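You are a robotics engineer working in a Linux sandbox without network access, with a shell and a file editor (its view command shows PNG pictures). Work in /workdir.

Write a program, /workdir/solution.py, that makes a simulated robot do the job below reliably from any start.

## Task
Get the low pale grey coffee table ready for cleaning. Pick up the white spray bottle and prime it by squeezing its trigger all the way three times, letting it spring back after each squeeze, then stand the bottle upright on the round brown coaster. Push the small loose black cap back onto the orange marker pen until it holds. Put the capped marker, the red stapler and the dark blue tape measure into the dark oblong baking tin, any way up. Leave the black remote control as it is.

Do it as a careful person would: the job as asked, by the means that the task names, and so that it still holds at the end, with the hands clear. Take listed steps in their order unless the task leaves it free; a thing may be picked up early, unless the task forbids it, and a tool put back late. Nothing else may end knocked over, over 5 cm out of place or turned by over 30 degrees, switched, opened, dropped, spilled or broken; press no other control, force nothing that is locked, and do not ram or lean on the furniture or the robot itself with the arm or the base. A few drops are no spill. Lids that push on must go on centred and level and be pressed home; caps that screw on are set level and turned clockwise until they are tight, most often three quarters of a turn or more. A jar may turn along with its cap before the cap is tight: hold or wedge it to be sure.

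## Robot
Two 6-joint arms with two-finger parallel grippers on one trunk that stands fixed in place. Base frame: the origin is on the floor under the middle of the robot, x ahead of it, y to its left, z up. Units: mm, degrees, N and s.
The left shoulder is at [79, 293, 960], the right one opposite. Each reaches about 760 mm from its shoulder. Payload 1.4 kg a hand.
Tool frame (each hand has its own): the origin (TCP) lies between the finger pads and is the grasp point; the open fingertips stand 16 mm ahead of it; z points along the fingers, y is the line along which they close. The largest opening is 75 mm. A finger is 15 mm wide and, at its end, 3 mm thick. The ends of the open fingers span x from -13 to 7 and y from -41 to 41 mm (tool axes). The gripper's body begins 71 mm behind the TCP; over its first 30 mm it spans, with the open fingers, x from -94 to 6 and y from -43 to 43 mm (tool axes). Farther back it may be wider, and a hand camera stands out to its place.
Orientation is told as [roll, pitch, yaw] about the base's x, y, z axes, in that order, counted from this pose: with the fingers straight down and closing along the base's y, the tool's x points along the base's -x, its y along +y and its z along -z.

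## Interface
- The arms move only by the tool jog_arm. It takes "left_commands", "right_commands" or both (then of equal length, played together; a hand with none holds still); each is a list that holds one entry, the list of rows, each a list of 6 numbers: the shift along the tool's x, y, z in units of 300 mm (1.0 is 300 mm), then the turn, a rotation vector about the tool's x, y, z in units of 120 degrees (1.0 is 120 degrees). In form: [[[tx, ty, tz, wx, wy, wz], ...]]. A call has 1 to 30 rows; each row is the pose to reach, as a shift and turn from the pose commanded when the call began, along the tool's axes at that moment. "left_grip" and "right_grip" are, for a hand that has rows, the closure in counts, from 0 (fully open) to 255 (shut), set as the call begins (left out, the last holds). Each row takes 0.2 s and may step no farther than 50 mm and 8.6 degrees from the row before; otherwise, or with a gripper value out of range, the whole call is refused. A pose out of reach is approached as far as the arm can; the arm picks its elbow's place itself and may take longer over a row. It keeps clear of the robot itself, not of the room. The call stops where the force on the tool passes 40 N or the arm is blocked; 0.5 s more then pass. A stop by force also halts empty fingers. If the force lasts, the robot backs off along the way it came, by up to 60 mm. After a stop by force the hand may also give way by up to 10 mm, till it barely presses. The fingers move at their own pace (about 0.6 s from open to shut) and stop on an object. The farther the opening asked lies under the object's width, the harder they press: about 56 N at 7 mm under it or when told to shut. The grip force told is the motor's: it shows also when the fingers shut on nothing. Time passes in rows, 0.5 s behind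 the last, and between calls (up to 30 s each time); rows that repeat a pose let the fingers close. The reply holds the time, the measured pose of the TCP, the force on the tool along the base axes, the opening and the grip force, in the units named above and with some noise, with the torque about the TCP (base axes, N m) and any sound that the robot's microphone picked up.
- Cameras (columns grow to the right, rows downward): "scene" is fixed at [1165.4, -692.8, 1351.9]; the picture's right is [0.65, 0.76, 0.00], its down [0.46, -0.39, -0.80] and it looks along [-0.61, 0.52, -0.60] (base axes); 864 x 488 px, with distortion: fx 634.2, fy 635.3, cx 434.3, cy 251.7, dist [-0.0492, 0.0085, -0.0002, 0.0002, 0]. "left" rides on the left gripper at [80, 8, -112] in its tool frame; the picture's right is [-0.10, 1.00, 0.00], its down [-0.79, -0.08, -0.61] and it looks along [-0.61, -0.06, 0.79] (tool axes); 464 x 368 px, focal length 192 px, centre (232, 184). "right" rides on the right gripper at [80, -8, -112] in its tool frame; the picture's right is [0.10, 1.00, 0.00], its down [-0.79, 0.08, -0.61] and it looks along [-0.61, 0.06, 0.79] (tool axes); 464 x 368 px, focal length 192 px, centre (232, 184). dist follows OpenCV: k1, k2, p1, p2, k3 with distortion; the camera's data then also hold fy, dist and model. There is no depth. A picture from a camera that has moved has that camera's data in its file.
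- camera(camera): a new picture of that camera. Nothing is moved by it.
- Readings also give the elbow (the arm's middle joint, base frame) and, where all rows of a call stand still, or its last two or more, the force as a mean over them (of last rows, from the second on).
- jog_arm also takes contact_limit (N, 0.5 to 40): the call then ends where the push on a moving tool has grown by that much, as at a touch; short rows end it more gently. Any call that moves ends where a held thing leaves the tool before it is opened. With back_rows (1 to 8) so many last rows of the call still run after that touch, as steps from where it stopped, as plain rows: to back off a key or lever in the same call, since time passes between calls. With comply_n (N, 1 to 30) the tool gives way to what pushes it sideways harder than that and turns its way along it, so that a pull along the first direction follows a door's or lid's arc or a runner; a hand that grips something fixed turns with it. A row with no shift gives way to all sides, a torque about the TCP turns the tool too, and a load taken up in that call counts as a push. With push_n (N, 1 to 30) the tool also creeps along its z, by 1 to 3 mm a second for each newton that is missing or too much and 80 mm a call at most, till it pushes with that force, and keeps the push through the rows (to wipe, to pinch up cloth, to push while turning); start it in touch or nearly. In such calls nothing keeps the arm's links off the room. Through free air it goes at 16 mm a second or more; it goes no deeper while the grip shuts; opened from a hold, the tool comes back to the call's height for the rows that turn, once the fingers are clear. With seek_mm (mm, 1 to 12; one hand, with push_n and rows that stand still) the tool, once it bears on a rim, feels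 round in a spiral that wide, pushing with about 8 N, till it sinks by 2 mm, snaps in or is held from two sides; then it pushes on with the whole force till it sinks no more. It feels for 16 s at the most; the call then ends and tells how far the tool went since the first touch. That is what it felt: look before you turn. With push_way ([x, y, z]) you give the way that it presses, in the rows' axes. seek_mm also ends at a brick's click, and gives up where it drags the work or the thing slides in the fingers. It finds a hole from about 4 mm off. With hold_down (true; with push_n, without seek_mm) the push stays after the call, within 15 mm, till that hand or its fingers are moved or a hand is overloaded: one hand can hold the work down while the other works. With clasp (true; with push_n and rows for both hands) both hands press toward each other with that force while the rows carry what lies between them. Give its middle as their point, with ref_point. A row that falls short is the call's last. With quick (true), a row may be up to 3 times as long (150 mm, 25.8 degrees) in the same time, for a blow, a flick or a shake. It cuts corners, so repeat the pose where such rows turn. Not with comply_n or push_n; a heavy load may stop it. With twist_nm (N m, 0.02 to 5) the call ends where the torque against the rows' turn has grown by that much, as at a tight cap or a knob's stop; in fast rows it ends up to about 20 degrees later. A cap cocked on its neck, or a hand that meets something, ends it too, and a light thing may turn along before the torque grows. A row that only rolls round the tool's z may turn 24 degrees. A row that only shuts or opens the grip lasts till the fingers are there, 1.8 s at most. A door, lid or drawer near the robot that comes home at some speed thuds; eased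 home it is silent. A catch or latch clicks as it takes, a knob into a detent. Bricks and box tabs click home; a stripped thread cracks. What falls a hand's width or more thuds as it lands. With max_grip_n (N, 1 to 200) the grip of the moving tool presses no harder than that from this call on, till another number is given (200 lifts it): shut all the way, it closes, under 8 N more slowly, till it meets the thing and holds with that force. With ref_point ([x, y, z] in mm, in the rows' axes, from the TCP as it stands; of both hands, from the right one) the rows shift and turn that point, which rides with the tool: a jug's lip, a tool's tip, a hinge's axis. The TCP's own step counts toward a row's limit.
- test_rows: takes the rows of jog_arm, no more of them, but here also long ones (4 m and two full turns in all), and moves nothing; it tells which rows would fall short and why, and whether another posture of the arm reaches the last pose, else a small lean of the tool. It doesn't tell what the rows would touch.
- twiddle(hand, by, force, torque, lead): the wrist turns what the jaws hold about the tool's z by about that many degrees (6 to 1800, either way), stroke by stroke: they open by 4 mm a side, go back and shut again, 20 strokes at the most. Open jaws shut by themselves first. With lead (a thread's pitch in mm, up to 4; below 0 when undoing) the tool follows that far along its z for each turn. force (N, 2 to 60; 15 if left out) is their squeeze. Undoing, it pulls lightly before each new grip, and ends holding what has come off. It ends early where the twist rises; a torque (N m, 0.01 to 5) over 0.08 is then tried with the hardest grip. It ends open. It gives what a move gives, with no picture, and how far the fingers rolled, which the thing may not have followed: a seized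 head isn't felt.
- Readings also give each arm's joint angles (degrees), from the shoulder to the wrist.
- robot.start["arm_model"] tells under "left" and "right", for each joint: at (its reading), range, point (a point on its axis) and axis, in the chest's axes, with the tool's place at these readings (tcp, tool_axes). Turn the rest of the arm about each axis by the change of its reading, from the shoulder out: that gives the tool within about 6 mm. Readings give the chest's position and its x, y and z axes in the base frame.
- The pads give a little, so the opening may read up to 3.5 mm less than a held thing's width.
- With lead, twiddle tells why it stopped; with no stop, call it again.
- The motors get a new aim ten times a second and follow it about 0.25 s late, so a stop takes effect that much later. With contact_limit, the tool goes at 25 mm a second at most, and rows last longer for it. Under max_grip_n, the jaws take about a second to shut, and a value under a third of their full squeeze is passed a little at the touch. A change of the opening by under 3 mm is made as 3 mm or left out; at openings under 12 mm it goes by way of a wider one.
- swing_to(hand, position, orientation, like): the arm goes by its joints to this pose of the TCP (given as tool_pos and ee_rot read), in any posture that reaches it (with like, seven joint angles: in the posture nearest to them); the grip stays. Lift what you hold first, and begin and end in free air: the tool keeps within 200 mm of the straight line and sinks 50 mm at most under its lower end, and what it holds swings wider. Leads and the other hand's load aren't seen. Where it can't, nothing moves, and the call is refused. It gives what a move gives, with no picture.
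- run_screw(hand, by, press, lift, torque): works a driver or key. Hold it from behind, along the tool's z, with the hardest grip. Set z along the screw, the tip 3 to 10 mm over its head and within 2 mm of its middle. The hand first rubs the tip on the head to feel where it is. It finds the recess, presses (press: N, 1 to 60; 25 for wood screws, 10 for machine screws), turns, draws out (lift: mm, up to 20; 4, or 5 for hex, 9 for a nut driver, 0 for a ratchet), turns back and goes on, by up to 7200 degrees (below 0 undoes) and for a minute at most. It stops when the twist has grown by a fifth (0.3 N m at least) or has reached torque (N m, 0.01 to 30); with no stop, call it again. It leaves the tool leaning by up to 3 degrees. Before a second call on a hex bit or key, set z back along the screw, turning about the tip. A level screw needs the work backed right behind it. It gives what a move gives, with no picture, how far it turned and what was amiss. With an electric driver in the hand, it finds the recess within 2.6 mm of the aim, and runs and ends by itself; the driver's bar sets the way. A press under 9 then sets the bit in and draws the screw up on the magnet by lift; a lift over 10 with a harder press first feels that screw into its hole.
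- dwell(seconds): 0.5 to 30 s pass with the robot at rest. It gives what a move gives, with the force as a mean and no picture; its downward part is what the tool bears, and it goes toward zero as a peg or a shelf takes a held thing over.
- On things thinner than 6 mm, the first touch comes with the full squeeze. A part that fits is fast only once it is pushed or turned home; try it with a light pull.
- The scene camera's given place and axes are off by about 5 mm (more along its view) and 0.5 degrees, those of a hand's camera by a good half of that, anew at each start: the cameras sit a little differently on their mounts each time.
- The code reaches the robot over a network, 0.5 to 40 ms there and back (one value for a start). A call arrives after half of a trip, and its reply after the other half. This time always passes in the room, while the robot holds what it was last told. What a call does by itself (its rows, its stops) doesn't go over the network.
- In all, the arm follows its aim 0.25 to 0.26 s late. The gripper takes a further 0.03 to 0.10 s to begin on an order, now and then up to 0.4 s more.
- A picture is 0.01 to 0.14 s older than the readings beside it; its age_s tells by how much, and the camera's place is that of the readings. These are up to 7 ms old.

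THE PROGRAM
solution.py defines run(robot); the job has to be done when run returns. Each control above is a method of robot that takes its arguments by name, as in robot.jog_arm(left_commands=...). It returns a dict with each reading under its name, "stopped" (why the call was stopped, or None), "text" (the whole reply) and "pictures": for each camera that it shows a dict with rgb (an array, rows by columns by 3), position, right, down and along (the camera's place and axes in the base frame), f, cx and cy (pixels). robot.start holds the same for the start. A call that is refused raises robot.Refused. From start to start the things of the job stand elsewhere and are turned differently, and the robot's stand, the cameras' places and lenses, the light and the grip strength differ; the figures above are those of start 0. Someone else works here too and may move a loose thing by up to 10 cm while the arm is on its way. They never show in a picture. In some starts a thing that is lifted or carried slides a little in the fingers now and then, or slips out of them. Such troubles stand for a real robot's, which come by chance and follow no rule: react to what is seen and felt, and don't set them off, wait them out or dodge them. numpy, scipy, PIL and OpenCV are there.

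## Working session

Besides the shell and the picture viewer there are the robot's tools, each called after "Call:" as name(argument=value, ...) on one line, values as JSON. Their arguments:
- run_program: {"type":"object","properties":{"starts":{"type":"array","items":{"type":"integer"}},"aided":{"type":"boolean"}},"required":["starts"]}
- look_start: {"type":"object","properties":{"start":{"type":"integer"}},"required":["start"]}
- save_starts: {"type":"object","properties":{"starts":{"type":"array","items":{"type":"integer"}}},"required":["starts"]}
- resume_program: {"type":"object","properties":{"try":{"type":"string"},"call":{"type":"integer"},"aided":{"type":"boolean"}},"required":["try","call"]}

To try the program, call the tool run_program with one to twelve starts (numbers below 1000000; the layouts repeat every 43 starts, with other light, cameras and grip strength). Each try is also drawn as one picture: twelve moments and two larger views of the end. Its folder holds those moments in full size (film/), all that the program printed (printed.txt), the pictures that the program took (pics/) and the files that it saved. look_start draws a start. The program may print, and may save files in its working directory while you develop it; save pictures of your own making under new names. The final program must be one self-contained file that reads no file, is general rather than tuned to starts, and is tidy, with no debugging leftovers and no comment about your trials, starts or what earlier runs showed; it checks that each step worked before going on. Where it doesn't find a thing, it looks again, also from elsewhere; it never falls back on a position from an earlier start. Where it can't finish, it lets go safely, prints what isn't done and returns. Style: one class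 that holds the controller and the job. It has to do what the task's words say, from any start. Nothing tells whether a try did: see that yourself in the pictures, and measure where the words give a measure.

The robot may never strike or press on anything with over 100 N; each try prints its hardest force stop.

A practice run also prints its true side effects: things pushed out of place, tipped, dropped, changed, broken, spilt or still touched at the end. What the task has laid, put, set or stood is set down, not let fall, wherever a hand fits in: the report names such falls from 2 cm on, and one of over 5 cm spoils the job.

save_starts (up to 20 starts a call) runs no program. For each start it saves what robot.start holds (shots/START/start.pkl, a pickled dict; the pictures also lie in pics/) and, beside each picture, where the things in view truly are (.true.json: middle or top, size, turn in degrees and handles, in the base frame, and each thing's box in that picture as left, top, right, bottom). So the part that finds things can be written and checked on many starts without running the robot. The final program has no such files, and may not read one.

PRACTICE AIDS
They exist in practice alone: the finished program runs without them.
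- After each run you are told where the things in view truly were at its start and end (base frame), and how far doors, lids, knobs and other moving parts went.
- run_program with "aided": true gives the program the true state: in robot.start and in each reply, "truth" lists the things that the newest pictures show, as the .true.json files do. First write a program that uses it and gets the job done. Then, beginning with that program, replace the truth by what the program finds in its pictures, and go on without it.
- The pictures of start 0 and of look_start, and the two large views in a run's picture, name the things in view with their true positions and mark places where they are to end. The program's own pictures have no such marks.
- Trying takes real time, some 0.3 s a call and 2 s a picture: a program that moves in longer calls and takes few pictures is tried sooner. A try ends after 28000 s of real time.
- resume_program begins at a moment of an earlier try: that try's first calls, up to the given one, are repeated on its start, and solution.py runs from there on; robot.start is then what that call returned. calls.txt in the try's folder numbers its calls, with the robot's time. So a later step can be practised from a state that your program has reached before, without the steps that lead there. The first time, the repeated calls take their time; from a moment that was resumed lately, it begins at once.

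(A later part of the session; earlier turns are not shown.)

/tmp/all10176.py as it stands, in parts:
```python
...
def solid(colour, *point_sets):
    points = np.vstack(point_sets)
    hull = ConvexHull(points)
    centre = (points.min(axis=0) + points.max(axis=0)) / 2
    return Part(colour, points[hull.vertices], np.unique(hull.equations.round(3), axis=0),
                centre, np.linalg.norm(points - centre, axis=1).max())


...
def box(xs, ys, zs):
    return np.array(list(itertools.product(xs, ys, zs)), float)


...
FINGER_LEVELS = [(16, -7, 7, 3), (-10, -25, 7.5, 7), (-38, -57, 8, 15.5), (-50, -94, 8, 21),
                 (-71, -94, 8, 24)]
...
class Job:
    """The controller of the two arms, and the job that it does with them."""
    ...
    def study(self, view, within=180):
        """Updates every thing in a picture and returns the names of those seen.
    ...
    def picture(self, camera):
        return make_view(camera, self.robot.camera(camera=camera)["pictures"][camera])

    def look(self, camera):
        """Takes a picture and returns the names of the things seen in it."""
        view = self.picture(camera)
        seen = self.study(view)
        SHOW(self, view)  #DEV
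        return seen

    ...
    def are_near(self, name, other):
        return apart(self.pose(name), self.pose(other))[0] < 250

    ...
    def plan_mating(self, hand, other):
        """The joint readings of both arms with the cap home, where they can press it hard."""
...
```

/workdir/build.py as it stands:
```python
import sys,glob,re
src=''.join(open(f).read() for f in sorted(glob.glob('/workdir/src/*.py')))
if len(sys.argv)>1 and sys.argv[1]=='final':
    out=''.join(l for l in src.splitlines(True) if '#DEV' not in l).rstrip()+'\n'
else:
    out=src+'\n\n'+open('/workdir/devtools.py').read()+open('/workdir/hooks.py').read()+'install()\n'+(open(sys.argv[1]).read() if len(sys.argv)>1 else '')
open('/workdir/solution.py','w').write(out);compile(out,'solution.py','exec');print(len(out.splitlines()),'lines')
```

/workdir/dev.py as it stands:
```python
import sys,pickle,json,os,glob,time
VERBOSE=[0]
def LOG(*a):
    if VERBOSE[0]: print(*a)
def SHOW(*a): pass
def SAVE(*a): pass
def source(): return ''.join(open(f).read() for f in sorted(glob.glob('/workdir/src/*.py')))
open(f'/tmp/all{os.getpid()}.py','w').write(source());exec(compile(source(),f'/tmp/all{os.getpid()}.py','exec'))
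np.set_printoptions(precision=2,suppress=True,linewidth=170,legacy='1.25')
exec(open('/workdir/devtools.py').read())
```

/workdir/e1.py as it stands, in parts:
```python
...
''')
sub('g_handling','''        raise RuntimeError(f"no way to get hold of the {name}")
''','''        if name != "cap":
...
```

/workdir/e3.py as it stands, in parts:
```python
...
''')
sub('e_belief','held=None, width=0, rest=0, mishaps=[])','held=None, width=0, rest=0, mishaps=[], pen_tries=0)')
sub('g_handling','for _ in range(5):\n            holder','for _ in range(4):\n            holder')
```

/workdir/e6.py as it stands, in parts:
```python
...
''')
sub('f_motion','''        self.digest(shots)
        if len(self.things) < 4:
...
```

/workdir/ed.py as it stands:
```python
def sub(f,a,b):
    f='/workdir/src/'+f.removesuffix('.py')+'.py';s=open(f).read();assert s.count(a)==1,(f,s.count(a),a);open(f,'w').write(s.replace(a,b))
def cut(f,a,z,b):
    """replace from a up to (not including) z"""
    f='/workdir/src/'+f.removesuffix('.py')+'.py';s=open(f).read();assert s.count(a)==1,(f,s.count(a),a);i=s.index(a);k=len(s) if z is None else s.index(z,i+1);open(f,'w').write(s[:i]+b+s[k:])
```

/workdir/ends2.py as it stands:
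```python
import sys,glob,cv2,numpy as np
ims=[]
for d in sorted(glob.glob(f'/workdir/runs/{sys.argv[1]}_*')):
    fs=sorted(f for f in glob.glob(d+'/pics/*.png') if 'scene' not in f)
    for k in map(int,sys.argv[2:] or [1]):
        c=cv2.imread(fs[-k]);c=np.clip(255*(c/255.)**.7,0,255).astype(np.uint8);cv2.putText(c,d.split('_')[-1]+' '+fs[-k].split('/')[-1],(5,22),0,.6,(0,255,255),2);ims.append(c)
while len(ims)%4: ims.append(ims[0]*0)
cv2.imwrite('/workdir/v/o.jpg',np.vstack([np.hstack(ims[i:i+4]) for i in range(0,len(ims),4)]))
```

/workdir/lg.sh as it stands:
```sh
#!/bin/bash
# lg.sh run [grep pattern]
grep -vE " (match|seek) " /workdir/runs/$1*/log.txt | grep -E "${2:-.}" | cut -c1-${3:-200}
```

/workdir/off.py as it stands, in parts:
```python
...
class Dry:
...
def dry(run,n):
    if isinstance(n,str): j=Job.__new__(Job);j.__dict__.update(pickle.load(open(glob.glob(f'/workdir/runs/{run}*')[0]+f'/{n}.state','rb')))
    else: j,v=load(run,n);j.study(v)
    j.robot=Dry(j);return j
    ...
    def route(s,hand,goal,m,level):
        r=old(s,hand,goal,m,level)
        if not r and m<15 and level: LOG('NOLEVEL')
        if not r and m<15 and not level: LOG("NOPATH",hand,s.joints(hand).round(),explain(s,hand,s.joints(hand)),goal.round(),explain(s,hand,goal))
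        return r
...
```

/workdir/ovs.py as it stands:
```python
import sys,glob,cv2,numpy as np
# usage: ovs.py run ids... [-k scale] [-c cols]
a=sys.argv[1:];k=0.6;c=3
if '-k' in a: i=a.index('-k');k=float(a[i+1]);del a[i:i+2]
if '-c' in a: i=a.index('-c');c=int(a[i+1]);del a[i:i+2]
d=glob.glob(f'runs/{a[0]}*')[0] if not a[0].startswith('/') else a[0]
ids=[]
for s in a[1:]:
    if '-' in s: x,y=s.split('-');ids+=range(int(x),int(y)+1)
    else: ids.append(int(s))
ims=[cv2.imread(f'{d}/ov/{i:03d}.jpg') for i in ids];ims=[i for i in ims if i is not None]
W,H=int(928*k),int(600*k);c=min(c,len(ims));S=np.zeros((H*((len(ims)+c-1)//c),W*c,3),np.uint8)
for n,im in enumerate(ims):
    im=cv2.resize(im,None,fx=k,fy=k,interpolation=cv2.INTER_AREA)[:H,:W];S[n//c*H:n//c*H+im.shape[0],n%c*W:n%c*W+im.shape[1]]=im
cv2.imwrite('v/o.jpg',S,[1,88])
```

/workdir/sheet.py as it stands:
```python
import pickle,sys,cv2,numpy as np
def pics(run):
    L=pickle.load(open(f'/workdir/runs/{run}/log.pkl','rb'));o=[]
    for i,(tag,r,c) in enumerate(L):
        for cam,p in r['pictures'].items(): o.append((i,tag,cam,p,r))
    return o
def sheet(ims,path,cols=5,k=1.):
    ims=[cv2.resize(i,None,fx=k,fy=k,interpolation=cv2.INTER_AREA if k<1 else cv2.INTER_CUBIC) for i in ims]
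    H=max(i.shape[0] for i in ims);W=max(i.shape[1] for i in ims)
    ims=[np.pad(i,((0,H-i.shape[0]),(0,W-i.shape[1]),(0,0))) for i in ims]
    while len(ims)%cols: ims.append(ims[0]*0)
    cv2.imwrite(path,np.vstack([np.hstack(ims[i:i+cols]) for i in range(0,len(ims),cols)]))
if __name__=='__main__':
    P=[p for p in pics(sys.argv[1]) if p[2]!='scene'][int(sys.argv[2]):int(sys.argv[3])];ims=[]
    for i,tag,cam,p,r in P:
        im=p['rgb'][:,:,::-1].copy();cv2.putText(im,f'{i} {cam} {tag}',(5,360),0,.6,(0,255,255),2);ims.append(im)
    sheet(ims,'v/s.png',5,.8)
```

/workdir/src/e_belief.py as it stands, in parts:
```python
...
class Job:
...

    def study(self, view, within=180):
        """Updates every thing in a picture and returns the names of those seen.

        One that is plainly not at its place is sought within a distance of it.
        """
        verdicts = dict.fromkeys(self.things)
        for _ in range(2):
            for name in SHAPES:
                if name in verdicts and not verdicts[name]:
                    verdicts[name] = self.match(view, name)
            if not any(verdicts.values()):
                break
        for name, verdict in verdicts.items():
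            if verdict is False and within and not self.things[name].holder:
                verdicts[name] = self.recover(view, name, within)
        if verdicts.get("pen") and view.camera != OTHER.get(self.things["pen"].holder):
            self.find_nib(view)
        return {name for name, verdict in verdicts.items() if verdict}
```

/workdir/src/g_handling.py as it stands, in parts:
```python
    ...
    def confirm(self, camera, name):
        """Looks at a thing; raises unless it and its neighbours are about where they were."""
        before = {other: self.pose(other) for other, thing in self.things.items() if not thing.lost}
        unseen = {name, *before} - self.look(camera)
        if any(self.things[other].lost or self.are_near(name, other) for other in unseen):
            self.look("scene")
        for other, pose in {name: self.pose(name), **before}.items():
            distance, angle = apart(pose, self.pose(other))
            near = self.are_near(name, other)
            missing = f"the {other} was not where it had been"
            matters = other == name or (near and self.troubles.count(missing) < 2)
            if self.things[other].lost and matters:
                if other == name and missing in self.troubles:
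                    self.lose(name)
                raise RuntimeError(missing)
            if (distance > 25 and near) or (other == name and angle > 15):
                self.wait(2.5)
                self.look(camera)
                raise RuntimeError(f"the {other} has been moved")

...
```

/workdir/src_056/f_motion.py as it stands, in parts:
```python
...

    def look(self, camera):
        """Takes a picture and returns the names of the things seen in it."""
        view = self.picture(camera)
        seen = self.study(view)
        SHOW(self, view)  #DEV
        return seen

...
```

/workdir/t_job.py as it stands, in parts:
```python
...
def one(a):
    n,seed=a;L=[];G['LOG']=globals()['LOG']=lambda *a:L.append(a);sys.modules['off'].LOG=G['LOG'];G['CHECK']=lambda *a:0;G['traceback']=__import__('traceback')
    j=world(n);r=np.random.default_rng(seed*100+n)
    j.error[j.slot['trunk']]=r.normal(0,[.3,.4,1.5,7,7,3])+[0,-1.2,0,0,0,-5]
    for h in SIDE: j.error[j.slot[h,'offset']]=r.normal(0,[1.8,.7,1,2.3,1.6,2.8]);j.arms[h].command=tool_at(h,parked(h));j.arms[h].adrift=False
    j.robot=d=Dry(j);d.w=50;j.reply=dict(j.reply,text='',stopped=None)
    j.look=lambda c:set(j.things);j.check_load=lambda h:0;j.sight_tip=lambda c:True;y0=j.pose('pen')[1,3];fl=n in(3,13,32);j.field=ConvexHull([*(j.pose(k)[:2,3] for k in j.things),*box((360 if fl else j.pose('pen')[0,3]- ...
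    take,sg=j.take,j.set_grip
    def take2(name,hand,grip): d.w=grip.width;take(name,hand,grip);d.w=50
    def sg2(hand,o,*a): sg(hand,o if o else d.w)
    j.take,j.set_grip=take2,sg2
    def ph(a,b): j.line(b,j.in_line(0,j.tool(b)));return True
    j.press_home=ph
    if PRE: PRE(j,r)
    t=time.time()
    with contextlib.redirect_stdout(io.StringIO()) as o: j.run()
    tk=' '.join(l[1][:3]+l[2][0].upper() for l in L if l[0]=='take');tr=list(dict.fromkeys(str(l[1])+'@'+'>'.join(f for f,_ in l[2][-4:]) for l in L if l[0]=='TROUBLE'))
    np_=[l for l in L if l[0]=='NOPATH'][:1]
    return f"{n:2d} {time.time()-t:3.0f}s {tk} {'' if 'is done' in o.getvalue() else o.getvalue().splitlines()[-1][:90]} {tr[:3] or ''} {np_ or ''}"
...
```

```bash
cd /workdir && cp -r src src_058 && python ends2.py 058 1; ./lg.sh 058 "TROUBLE|NOPATH|STOP|would fall|snap|pull " | cut -c1-330
```

```text
/workdir/runs/058_start895/log.txt: 235.8 SOUND heard: snap
/workdir/runs/058_start895/log.txt: 242.0 pull -1.3 [1.4 1.2]
/workdir/runs/058_start896/log.txt: 263.2 SOUND heard: snap
/workdir/runs/058_start896/log.txt: 269.2 pull -0.4 [5.7 1.7]
/workdir/runs/058_start897/log.txt: 222.4 SOUND heard: snap
/workdir/runs/058_start897/log.txt: 228.4 pull -4.3 [ 3.7 -0.4]
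/workdir/runs/058_start898/log.txt: 207.9 SOUND heard: snap
/workdir/runs/058_start898/log.txt: 214.2 pull -0.9 [1.7 2.3]
/workdir/runs/058_start899/log.txt: 266.3 SOUND heard: snap
/workdir/runs/058_start899/log.txt: 272.3 pull -1.2 [2.4 0.7]
/workdir/runs/058_start899/log.txt: 330.4 STOP stopped in row 6 (right hand): the held thing left the tool; the commanded pose is now the measured one []
/workdir/runs/058_start899/log.txt: 330.4 TROUBLE the stapler slipped from the fingers [('<lambda>', 2546), ('stow', 2474), ('lay', 1815), ('move', 1354), ('drive', 1241), ('send', 1219), ('check_hold
/workdir/runs/058_start899/log.txt: 349.8 STOP stopped in row 9 (right hand): the held thing left the tool; the commanded pose is now the measured one []
/workdir/runs/058_start899/log.txt: 349.8 TROUBLE the stapler slipped from the fingers [('<lambda>', 2546), ('stow', 2474), ('lay', 1815), ('move', 1354), ('drive', 1241), ('send', 1219), ('check_hold
/workdir/runs/058_start900/log.txt: 209.2 SOUND heard: snap
/workdir/runs/058_start900/log.txt: 215.3 pull -0.3 [3.9 3.9]
/workdir/runs/058_start901/log.txt: 178.3 NOPATH [ -1.    -0.    -0.   -33.88] [-0.31  0.   -0.95  9.32] 907
/workdir/runs/058_start901/log.txt: 230.6 TROUBLE no place to cap the pen [('cap_pen', 2388), ('face_off', 2280), ('plan_mating', 2243)]
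/workdir/runs/058_start901/log.txt: 268.1 NOPATH [ -1.     0.    -0.   -34.54] [-0.29  0.   -0.96  9.68] 850
/workdir/runs/058_start901/log.txt: 311.6 TROUBLE no place to cap the pen [('cap_pen', 2388), ('face_off', 2280), ('plan_mating', 2243)]
/workdir/runs/058_start901/log.txt: 328.4 left hand would fall short: row 4, 5, 6, 7 (row 4: the arm would meet the robot's body; short by 3.0 mm and 0.0 degrees; no clear posture reaches the last pos
/workdir/runs/058_start901/log.txt: 328.4 TROUBLE the arm can't follow its path [('cap_pen', 2387), ('fetch_pen_and_cap', 2182), ('fetch', 1924), ('take', 1797), ('grasp', 1778), ('line', 1255), ('dri
/workdir/runs/058_start901/log.txt: 406.6 SOUND heard: snap
/workdir/runs/058_start901/log.txt: 412.7 pull 1.9 [3.3 6.3]
/workdir/runs/058_start903/log.txt: 238.2 SOUND heard: snap
/workdir/runs/058_start903/log.txt: 244.5 pull -2.7 [4.7 1.3]
/workdir/runs/058_start904/log.txt: 370.8 TROUBLE the cap doesn't hold [('cap_pen', 2405)]
/workdir/runs/058_start904/log.txt: 444.1 SOUND heard: snap
/workdir/runs/058_start904/log.txt: 450.3 pull -1.4 [4.2 0.3]
/workdir/runs/058_start905/log.txt: 222.6 SOUND heard: snap
/workdir/runs/058_start905/log.txt: 228.7 pull 0.2 [1.2 3.2]
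/workdir/runs/058_start906/log.txt: 336.7 SOUND heard: snap
/workdir/runs/058_start906/log.txt: 343.0 pull -2.5 [ 1.4 -1.3]
/workdir/runs/058_start929/log.txt: 104.6 left hand would fall short: row 2, 3, 4 (row 2: the arm would meet the other arm; short by 9.0 mm and 1.0 degrees; no clear posture reaches the last pose from
/workdir/runs/058_start929/log.txt: 104.6 TROUBLE the arm can't follow its path [('prime_bottle', 2044), ('squeeze', 2013), ('glide', 1261), ('line', 1255), ('drive', 1241), ('send', 1209)]
/workdir/runs/058_start929/log.txt: 233.6 TROUBLE the pen was not where it had been [('cap_pen', 2387), ('fetch_pen_and_cap', 2182), ('fetch', 1924), ('take', 1797), ('grasp', 1772), ('confirm', 1730)
/workdir/runs/058_start929/log.txt: 245.8 TROUBLE the pen was not where it had been [('cap_pen', 2387), ('fetch_pen_and_cap', 2182), ('fetch', 1924), ('take', 1797), ('grasp', 1772), ('confirm', 1730)
/workdir/runs/058_start929/log.txt: 258.1 TROUBLE the pen was not where it had been [('cap_pen', 2387), ('fetch_pen_and_cap', 2182), ('fetch', 1924), ('take', 1797), ('grasp', 1772), ('confirm', 1730)
/workdir/runs/058_start929/log.txt: 270.3 TROUBLE the pen was not where it had been [('cap_pen', 2387), ('fetch_pen_and_cap', 2182), ('fetch', 1924), ('take', 1797), ('grasp', 1772), ('confirm', 1730)
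/workdir/runs/058_start929/log.txt: 282.6 TROUBLE the pen was not where it had been [('cap_pen', 2387), ('fetch_pen_and_cap', 2182), ('fetch', 1924), ('take', 1797), ('grasp', 1772), ('confirm', 1730)
/workdir/runs/058_start929/log.txt: 294.9 TROUBLE the pen was not where it had been [('cap_pen', 2387), ('fetch_pen_and_cap', 2182), ('fetch', 1924), ('take', 1797), ('grasp', 1772), ('confirm', 1730)
/workdir/runs/058_start929/log.txt: 418.7 SOUND heard: snap
/workdir/runs/058_start929/log.txt: 425.1 pull -0.6 [6.5 3.9]
```

View /workdir/v/o.jpg

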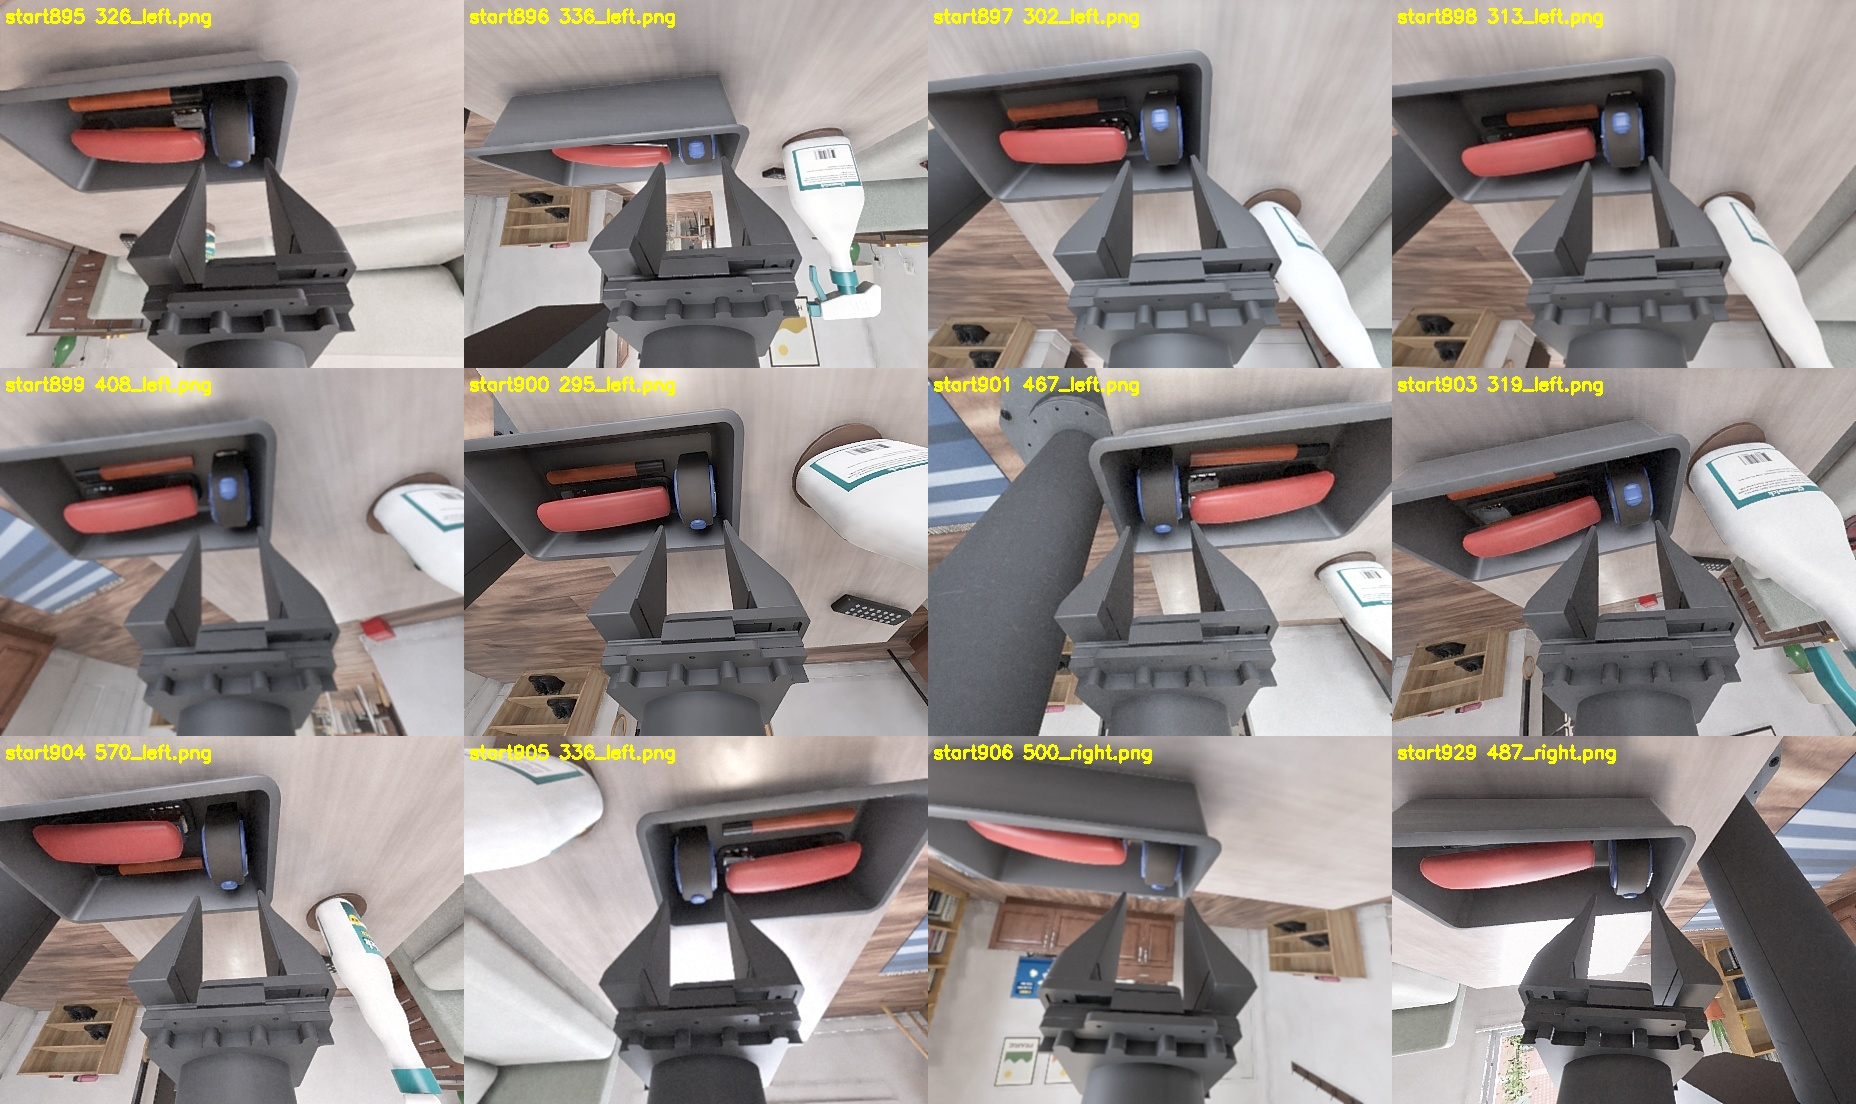

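```bash
cd /workdir && awk '$1>=215 && $1<=310' runs/058_start929/log.txt | grep -v "None\|glide" | grep "pen\|PIC\|ready" | cut -c1-150 | head -90
```

```text
 217.1 lay pen right off [ 0.2   0.08  0.07 -1.32 -2.99 -0.61]
 221.5 match right pen (0.79, 1.0, 0.1)
 221.5 PIC 79 right
 221.5 ready pen 0.83
 221.5 ready cap 0.22
 221.5 ready pen 0.83
 231.6 match left pen (1.0, 1.0, 0.7)
 231.6 PIC 80 left
 233.6 match left pen (0.96, 0.96, 0.4)
 233.6 PIC 81 left
 233.6 match scene pen (0.01, 0.61, 0.0)
 233.6 match scene pen (0.01, 0.61, 0.0)
 233.6 PIC 82 scene
 233.6 TROUBLE the pen was not where it had been [('cap_pen', 2387), ('fetch_pen_and_cap', 2182), ('fetch', 1924), ('take', 1797), ('grasp', 1772), ('
 233.6 match scene pen (0.03, 0.61, 0.0)
 233.6 match scene pen (0.03, 0.61, 0.0)
 233.6 PIC 83 scene
 236.3 match scene pen (0.02, 0.61, 0.0)
 236.3 match scene pen (0.02, 0.61, 0.0)
 236.3 seek scene pen 0.1 (array([878., 401., 459.]), -15)
 236.3 PIC 84 scene
 240.1 match left pen (0.97, 1.0, 11.0)
 240.1 PIC 85 left
 240.1 ready cap 0.0
 240.1 ready pen 0.82
 240.1 ready cap 0.22
 240.1 ready pen 0.82
 243.8 match left pen (0.97, 1.0, 0.2)
 243.8 PIC 86 left
 245.8 match left pen (0.97, 1.0, 1.1)
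 245.8 PIC 87 left
 245.8 match scene pen (0.02, 0.61, 0.0)
 245.8 match scene pen (0.02, 0.61, 0.0)
 245.8 PIC 88 scene
 245.8 TROUBLE the pen was not where it had been [('cap_pen', 2387), ('fetch_pen_and_cap', 2182), ('fetch', 1924), ('take', 1797), ('grasp', 1772), ('
 245.8 PIC 89 scene
 248.4 seek scene pen 0.09 (array([862., 333., 459.]), 0)
 248.4 PIC 90 scene
 252.2 seek left pen 1.02 (array([408.,  47., 459.]), 100)
 252.2 match left pen (1.0, 1.0, 0.0)
 252.2 PIC 91 left
 252.2 ready cap 0.0
 252.2 ready pen 0.82
 252.2 ready cap 0.22
 252.2 ready pen 0.82
 256.1 match left pen (0.99, 1.0, 0.3)
 256.1 PIC 92 left
 258.1 match left pen (1.0, 0.96, 0.5)
 258.1 PIC 93 left
 258.1 match scene pen (0.03, 0.61, 0.0)
 258.1 match scene pen (0.03, 0.61, 0.0)
 258.1 PIC 94 scene
 258.1 TROUBLE the pen was not where it had been [('cap_pen', 2387), ('fetch_pen_and_cap', 2182), ('fetch', 1924), ('take', 1797), ('grasp', 1772), ('
 258.1 PIC 95 scene
 260.6 seek scene pen 0.09 (array([827., 332., 459.]), -164)
 260.6 PIC 96 scene
 264.4 seek left pen 1.02 (array([408.,  46., 459.]), 101)
 264.4 match left pen (1.0, 1.0, 0.0)
 264.4 PIC 97 left
 264.4 ready cap 0.0
 264.4 ready pen 0.82
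 264.4 ready cap 0.22
 264.4 ready pen 0.82
 268.3 match left pen (0.99, 1.0, 0.2)
 268.3 PIC 98 left
 270.3 match left pen (0.97, 0.99, 0.5)
 270.3 PIC 99 left
 270.3 match scene pen (0.02, 0.61, 0.0)
 270.3 match scene pen (0.02, 0.61, 0.0)
 270.3 PIC 100 scene
 270.3 TROUBLE the pen was not where it had been [('cap_pen', 2387), ('fetch_pen_and_cap', 2182), ('fetch', 1924), ('take', 1797), ('grasp', 1772), ('
 270.3 PIC 101 scene
 272.9 seek scene pen 0.1 (array([857., 335., 459.]), -180)
 272.9 PIC 102 scene
 276.7 seek left pen 1.01 (array([407.,  47., 459.]), 101)
 276.7 match left pen (0.99, 1.0, 0.0)
 276.7 PIC 103 left
 276.7 ready cap 0.0
 276.7 ready pen 0.82
 276.7 ready cap 0.22
 276.7 ready pen 0.82
 280.6 match left pen (0.99, 1.0, 0.1)
 280.6 PIC 104 left
 282.6 match left pen (0.96, 0.96, 1.2)
 282.6 PIC 105 left
 282.6 match scene pen (0.02, 0.61, 0.0)
 282.6 match scene pen (0.02, 0.61, 0.0)
 282.6 PIC 106 scene
 282.6 TROUBLE the pen was not where it had been [('cap_pen', 2387), ('fetch_pen_and_cap', 2182), ('fetch', 1924), ('take', 1797), ('grasp', 1772), ('
 282.6 PIC 107 scene
```

```bash
cd /workdir && awk '$1>=150 && $1<=180' runs/058_start901/log.txt | grep "PIC\|take\|NOPATH\|ready" | cut -c1-170; grep -l "no place to cap" runs/*/log.txt
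```

```text
 169.3 PIC 36 left
 169.3 PIC 37 scene
 171.4 PIC 38 left
 171.4 PIC 39 scene
 175.2 take cap left off [-0.    0.15  0.08  0.03  0.03 -0.4 ] grip [157.  65. -28.   0.   0.  10.]
 178.3 PIC 40 left
 178.3 NOPATH [ -1.    -0.    -0.   -33.88] [-0.31  0.   -0.95  9.32] 907
runs/024_start5/log.txt
runs/058_start901/log.txt
```

```bash
cd /workdir && python ovs.py 058_start929 81 82 -k 1.1 -c 2; cat > t_901.py <<'E'
from off import *
import sys
G=Job.route.__globals__
def setf(levels):
    R=[box((b,f),(0,t),(z,)) for z,b,f,t in levels]
    G['FINGER'][:]=[solid("dark",*R[:2]),solid(None,*R[1:3]),solid(None,*R[2:])]
G['LOG']=lambda *a: print(*a) if a[0] in('mating plan','NOPATH') else 0
for lv in (FINGER_LEVELS,[(16,-7,7,3),(-10,-25,7.5,7),(-38,-46,8,15.5),(-53,-72,8,21),(-71,-94,8,24)]):
    setf(lv)
    j=dry('058_start901',40);j.empty_hands=lambda:0
    for k in range(2):
        try: j.plan_mating('right','left')
        except RuntimeError as e: print(e)
E
timeout 400 python t_901.py
```

```text
mating plan inf False
NOPATH [ -1.    -0.    -0.   -33.88] [-0.31  0.   -0.95  9.32] 907
no place to cap the pen
mating plan 10.32 (1.0, array([  2.09,  69.2 , 130.41, -30.66, -45.23, -61.46]), array([-43.08,  77.36,  73.64,   8.11,  25.19, -77.94]))
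mating plan inf False
NOPATH [ -1.    -0.    -0.   -33.88] [-0.31  0.   -0.95  9.32] 907
no place to cap the pen
mating plan 10.32 (1.0, array([  2.09,  69.2 , 130.41, -30.66, -45.23, -61.46]), array([-43.08,  77.36,  73.64,   8.11,  25.19, -77.94]))
```

View /workdir/v/o.jpg

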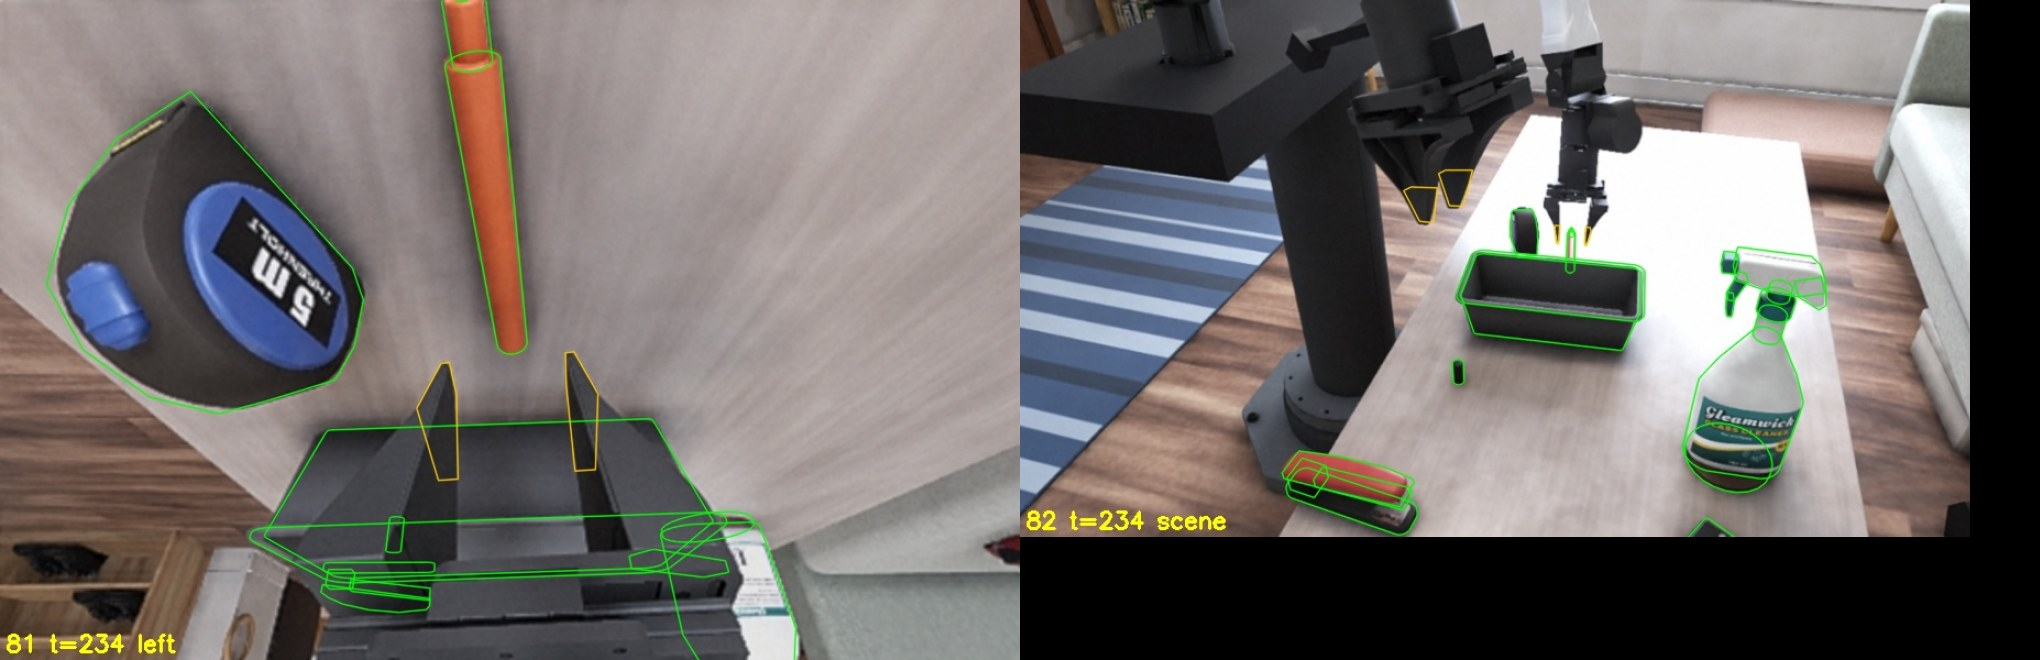

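```bash
cd /workdir && python - <<'E'
from ed import *
sub('e_belief','''    def study(self, view, within=180):
        """Updates every thing in a picture and returns the names of those seen.

        One that is plainly not at its place is sought within a distance of it.
        """''','''    def study(self, view, within=180, present=()):
        """Updates every thing in a picture and returns the names of those seen.

        One that is plainly not at its place is sought within a distance of it,
        unless it is known to be present.
        """''')
sub('e_belief','''            if verdict is False and within and not self.things[name].holder:
''','''            if verdict is False and within and not (self.things[name].holder or name in present):
''')
sub('f_motion','''    def look(self, camera):
        """Takes a picture and returns the names of the things seen in it."""
        view = self.picture(camera)
        seen = self.study(view)
''','''    def look(self, camera, present=()):
        """Takes a picture and returns the names of the things seen in it."""
        view = self.picture(camera)
        seen = self.study(view, present=present)
''')
sub('g_handling','''        unseen = {name, *before} - self.look(camera)
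        if any(self.things[other].lost or self.are_near(name, other) for other in unseen):
            self.look("scene")
''','''        seen = self.look(camera)
        if any(self.things[other].lost or self.are_near(name, other)
               for other in {name, *before} - seen):
            self.look("scene", seen)
''')
E
sed -i 's/j.look=lambda c:set/j.look=lambda c,p=():set/' t_job.py; python build.py
grep "line up\|seat\|push\|tip \|slide\|TROUBLE\|take\|mating\|SOUND" runs/058_start904/log.txt | cut -c1-170 | awk '$1>170 && $1<460' | head -150
```

```text
2633 lines
 189.1 take cap left off [-0.02  0.31 -0.1   0.9  -0.31 -0.23] grip [157.  65. -28.   0.   0.  10.]
 192.2 mating plan 7.45 (0.44967449001016746, array([ -8.57,  68.16, 133.03, -53.91, -53.16, -59.73]), array([-45.25,  76.45,  53.62,  28.36,  16.19, -92.68]))
 216.0 tip (1.0, 1.0, 0.1, array([-0.6, -0.2,  0. ,  0.2, -0.2, -0. ]))
 216.0 line up True 7.8 58.7
 219.8 tip (1.0, 1.0, 0.1, array([-0.7, -0. ,  0. , -0.1, -0.2,  0. ]))
 219.8 line up True 2.1 38.2
 222.0 tip (1.0, 0.98, 0.1, array([-0.6,  0.4,  0. ,  0.4, -0.4,  0.1]))
 222.0 line up True 2.5 26.3
 224.0 tip (1.0, 0.89, 0.4, array([-0.7,  1.2,  0. ,  1.1, -0.8,  0.4]))
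 224.0 line up True 4.8 23.4
 225.9 tip (1.0, 0.96, 0.1, array([-0.1,  0.8,  0. ,  0.6, -0.3,  0.2]))
 225.9 line up True 0.3 23.3
 228.1 slide [ 1.  19.3]
 229.5 slide [ 1.5 17.7]
 231.0 slide [ 2.  16.7]
 232.4 seat 0 [ 4.6 16. ]
 237.1 seat 1 [ 5.4 15.6]
 241.7 seat 2 [ 21.6 -28. ]
 246.3 tip (1.0, 1.0, 0.1, array([-0.6, -0.3,  0. ,  0.4, -0.3,  0.1]))
 246.3 line up True 19.4 34.9
 249.4 tip (1.0, 1.0, 0.1, array([-0.7, -0.3,  0. , -0.2, -0.2,  0. ]))
 249.4 line up True 5.5 36.4
 252.1 tip (1.0, 1.0, 0.0, array([-0.4, -0.1,  0. ,  0. , -0.1,  0. ]))
 252.1 line up True 3.0 28.8
 254.2 tip (1.0, 0.89, 0.1, array([-0.2,  0.7,  0. ,  0.4, -0.2,  0.2]))
 254.2 line up True 3.2 24.6
 256.2 tip (1.0, 0.91, 0.1, array([-0.3,  0.6,  0. ,  0.6, -0.4,  0.2]))
 256.2 line up True 2.3 22.6
 258.7 tip (0.98, 1.0, 0.2, array([-1. , -0.6,  0. , -0.3, -0.2,  0.1]))
 258.7 line up True 2.6 23.6
 260.7 tip (1.0, 1.0, 0.1, array([-0.6, -0.5,  0. , -0.1, -0.2, -0. ]))
 260.7 line up True 3.5 25.6
 264.7 slide [ 1.3 19.9]
 266.3 slide [ 1.5 18.7]
 268.2 slide [ 2.8 17.9]
 269.6 seat 0 [ 3.9 17.2]
 274.2 seat 1 [ 3.6 16.4]
 278.8 seat 2 [17.6 -5.2]
 283.0 tip (1.0, 1.0, 0.1, array([-0.7, -0.6,  0. ,  0.6, -0.3,  0. ]))
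 283.0 line up True 11.2 31.9
 285.2 tip (1.0, 1.0, 0.1, array([-0.5, -0.6,  0. , -0.1,  0. , -0.1]))
 285.2 line up True 4.0 38.4
 288.2 tip (1.0, 1.0, 0.0, array([-0.5, -0.4,  0. , -0.1, -0. ,  0.1]))
 288.2 line up True 1.7 27.5
 290.4 tip (1.0, 0.96, 0.1, array([-0.4,  0.4,  0. ,  0.4, -0.4,  0.1]))
 290.4 line up True 3.8 24.5
 292.5 tip (1.0, 0.91, 0.1, array([-0.5,  0.5,  0. ,  0.2, -0.3,  0.1]))
 292.5 line up True 2.3 21.1
 295.0 tip (1.0, 0.93, 0.1, array([-0.3,  0.8,  0. ,  0.5, -0.3,  0.2]))
 295.0 line up True 2.5 23.6
 297.5 tip (1.0, 0.98, 0.1, array([-0.7, -0.5,  0. ,  0.2, -0.2, -0. ]))
 297.5 line up True 2.3 23.9
 302.2 slide [ 1.3 20. ]
 303.7 slide [ 1.3 17.8]
 305.5 slide [ 0.9 16.9]
 306.9 seat 0 [ 1.1 15.5]
 311.4 seat 1 [ 2.1 15.3]
 316.0 seat 2 [ 5.3 -2.7]
 318.6 push 6 [ 3.9 -4.4]
 321.3 push 9 [ 3.1 -5.6]
 323.9 push 12 [ 3.3 -6.6]
 326.6 push 15 [ 4.4 -7.9]
 329.2 push 18 [  78.3 -111.8]
 335.3 tip (1.0, 0.64, 0.2, array([-0.6, -0.9,  0. ,  0.5, -0.3, -0.1]))
 335.3 line up True 39.7 29.3
 341.1 tip (1.0, 1.0, 0.1, array([-0.7, -0.3,  0. ,  0.3, -0.5,  0. ]))
 341.1 line up True 1.1 37.4
 343.3 tip (0.97, 1.0, 0.1, array([-0.4, -0.6,  0. , -0.6, -0. , -0.1]))
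 343.3 line up True 3.1 25.4
 345.4 tip (1.0, 0.98, 0.1, array([-0.5,  0.2,  0. , -0.6, -0.1,  0.1]))
 345.4 line up True 2.2 23.7
 347.3 tip (1.0, 0.84, 0.2, array([-0.4,  1.1,  0. ,  0.9, -0.7,  0.2]))
 347.3 line up True 6.9 24.1
 349.7 tip (1.0, 1.0, 0.0, array([-0. , -0.2,  0. ,  0.7, -0.2,  0.1]))
 349.7 line up True 0.7 25.0
 352.7 slide [ 0.4 19.9]
 354.3 slide [ 1.6 18.7]
 356.0 slide [ 2.3 18.2]
 357.4 seat 0 [ 3.5 18.1]
 362.0 seat 1 [ 4.4 16.9]
 366.6 seat 2 [ 9.  -0.8]
 370.8 TROUBLE the cap doesn't hold [('cap_pen', 2405)]
 409.0 take pen right off [-0.1  -0.29 -0.05  0.62  0.18 -0.34] grip [-103.    0. -147.  -12.    0.  -22.]
 412.1 mating plan 4.36 (0.09236027281165111, array([-20.49,  93.13,  85.85,  43.85, -56.13,  52.27]), array([-51.13,  66.68,  91.39, -17.62,  13.35, -75.11]))
 423.0 tip (1.0, 0.97, 0.2, array([-1.2,  0.1,  0. , -0.1,  0. , -0.2]))
 423.0 line up True 6.1 60.2
 426.6 tip (1.0, 1.0, 0.2, array([-1. ,  0.2,  0. , -0.2,  0.4, -0.2]))
 426.6 line up True 1.1 36.8
 428.8 tip (1.0, 0.98, 0.1, array([-0.6,  0.1,  0. , -0.1,  0.2, -0.3]))
 428.8 line up True 2.9 28.8
 430.8 tip (0.98, 0.98, 0.2, array([-0.9, -0.2,  0. ,  0.1, -0.1, -0.3]))
 430.8 line up True 2.0 24.9
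 432.6 tip (1.0, 0.98, 0.1, array([-0.6,  0.1,  0. , -0.1,  0.1, -0.2]))
 432.6 line up True 0.5 23.8
 434.5 slide [ 1.2 18.3]
 435.9 slide [ 1.3 12.8]
 437.4 slide [0.9 8.8]
 439.0 seat 0 [3.4 3.2]
 441.6 push 6 [ 2.2 -2.7]
 444.1 push 9 [ 3.9 -3.3]
 444.1 SOUND heard: snap
 446.7 push 12 [ 1.4 -5.5]
```

```bash
cd /workdir && grep "tin (\|TROUBLE\|take\| lay \|SOUND\|seek" runs/058_start899/log.txt | cut -c1-140 | awk '$1>270' | head -70; grep -n "tin" runs/058_start899/printed.txt | head
```

```text
 276.6 match right tin (1.0, 0.39, 0.4)
 296.6 match scene tin (1.0, 0.71, 0.0)
 296.6 match left tin (0.92, 0.43, 2.0)
 303.8 lay marker left off [-1.07  0.47  0.64 -0.6   0.17 -2.84]
 308.2 match left tin (1.0, 0.42, 2.2)
 319.1 match right tin (0.85, 0.31, 0.4)
 324.3 take stapler right off [ 0.01  0.26 -0.03  1.01  0.01 -0.44] grip [  0. 170.   0.   0.   0.  44.]
 330.4 TROUBLE the stapler slipped from the fingers [('<lambda>', 2546), ('stow', 2474), ('lay', 1815), ('move', 1354), ('drive', 1241), ('s
 330.4 seek scene stapler 0.95 (array([ 521., -195.,  452.]), 35)
 336.9 match right tin (0.81, 0.27, 0.6)
 336.9 match right tin (0.82, 0.27, 0.1)
 343.3 take stapler right off [ 0.02  0.24  0.11 -0.26  0.27  0.71] grip [  0. 160.   0.   0.   0.  44.]
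 349.8 TROUBLE the stapler slipped from the fingers [('<lambda>', 2546), ('stow', 2474), ('lay', 1815), ('move', 1354), ('drive', 1241), ('s
 349.8 match scene tin (1.0, 0.16, 0.0)
 349.8 match scene tin (1.0, 0.16, 0.0)
 349.8 seek scene stapler 0.96 (array([ 483., -108.,  452.]), 54)
 356.1 match right tin (1.0, 0.23, 0.5)
 356.1 match right tin (1.0, 0.23, 0.0)
 358.1 match right tin (1.0, 0.26, 0.2)
 358.1 match right tin (1.0, 0.26, 0.1)
 358.1 match scene tin (1.0, 0.1, 0.0)
 358.1 match scene tin (1.0, 0.1, 0.0)
 361.6 take stapler right off [-0.08  0.04  0.07  0.51 -0.56  0.83] grip [  0. 160.   0.   0.   0.  44.]
 365.2 match right tin (0.91, 0.26, 0.1)
 365.2 match right tin (0.96, 0.26, 0.1)
 370.1 match scene tin (1.0, 0.74, 0.1)
 370.1 match right tin (0.5, 0.42, 1.4)
 370.1 match right tin (0.52, 0.43, 0.4)
 376.2 lay stapler right off [  0.16  -1.41   0.15 -13.5    4.39  -5.55]
 380.6 match right tin (0.33, 0.7, 3.7)
 380.6 match right tin (0.46, 0.56, 1.0)
 393.2 match left tin (0.83, 0.13, 0.4)
 393.2 match left tin (0.83, 0.14, 0.9)
 393.2 match scene tin (0.56, 0.78, 0.1)
 393.2 match scene tin (0.56, 0.78, 0.1)
 395.1 match scene tin (0.54, 0.78, 0.1)
 395.1 match scene tin (0.56, 0.78, 0.1)
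 398.6 take tape left off [-0.03  0.07 -0.19  1.88 -0.46 -0.87] grip [  0. 170.   0.   0.   0.  55.]
 408.8 match scene tin (0.35, 0.53, 0.0)
 408.8 match scene tin (0.35, 0.53, 0.0)
 408.8 match scene tin (1.0, 0.52, 1.8)
 408.8 match left tin (0.94, 0.91, 4.2)
 414.4 lay tape left off [-0.45 -0.46  0.09 -6.3   4.9  -4.39]
 418.8 match left tin (0.9, 0.84, 2.1)
 422.9 match scene tin (1.0, 0.67, 0.2)
```

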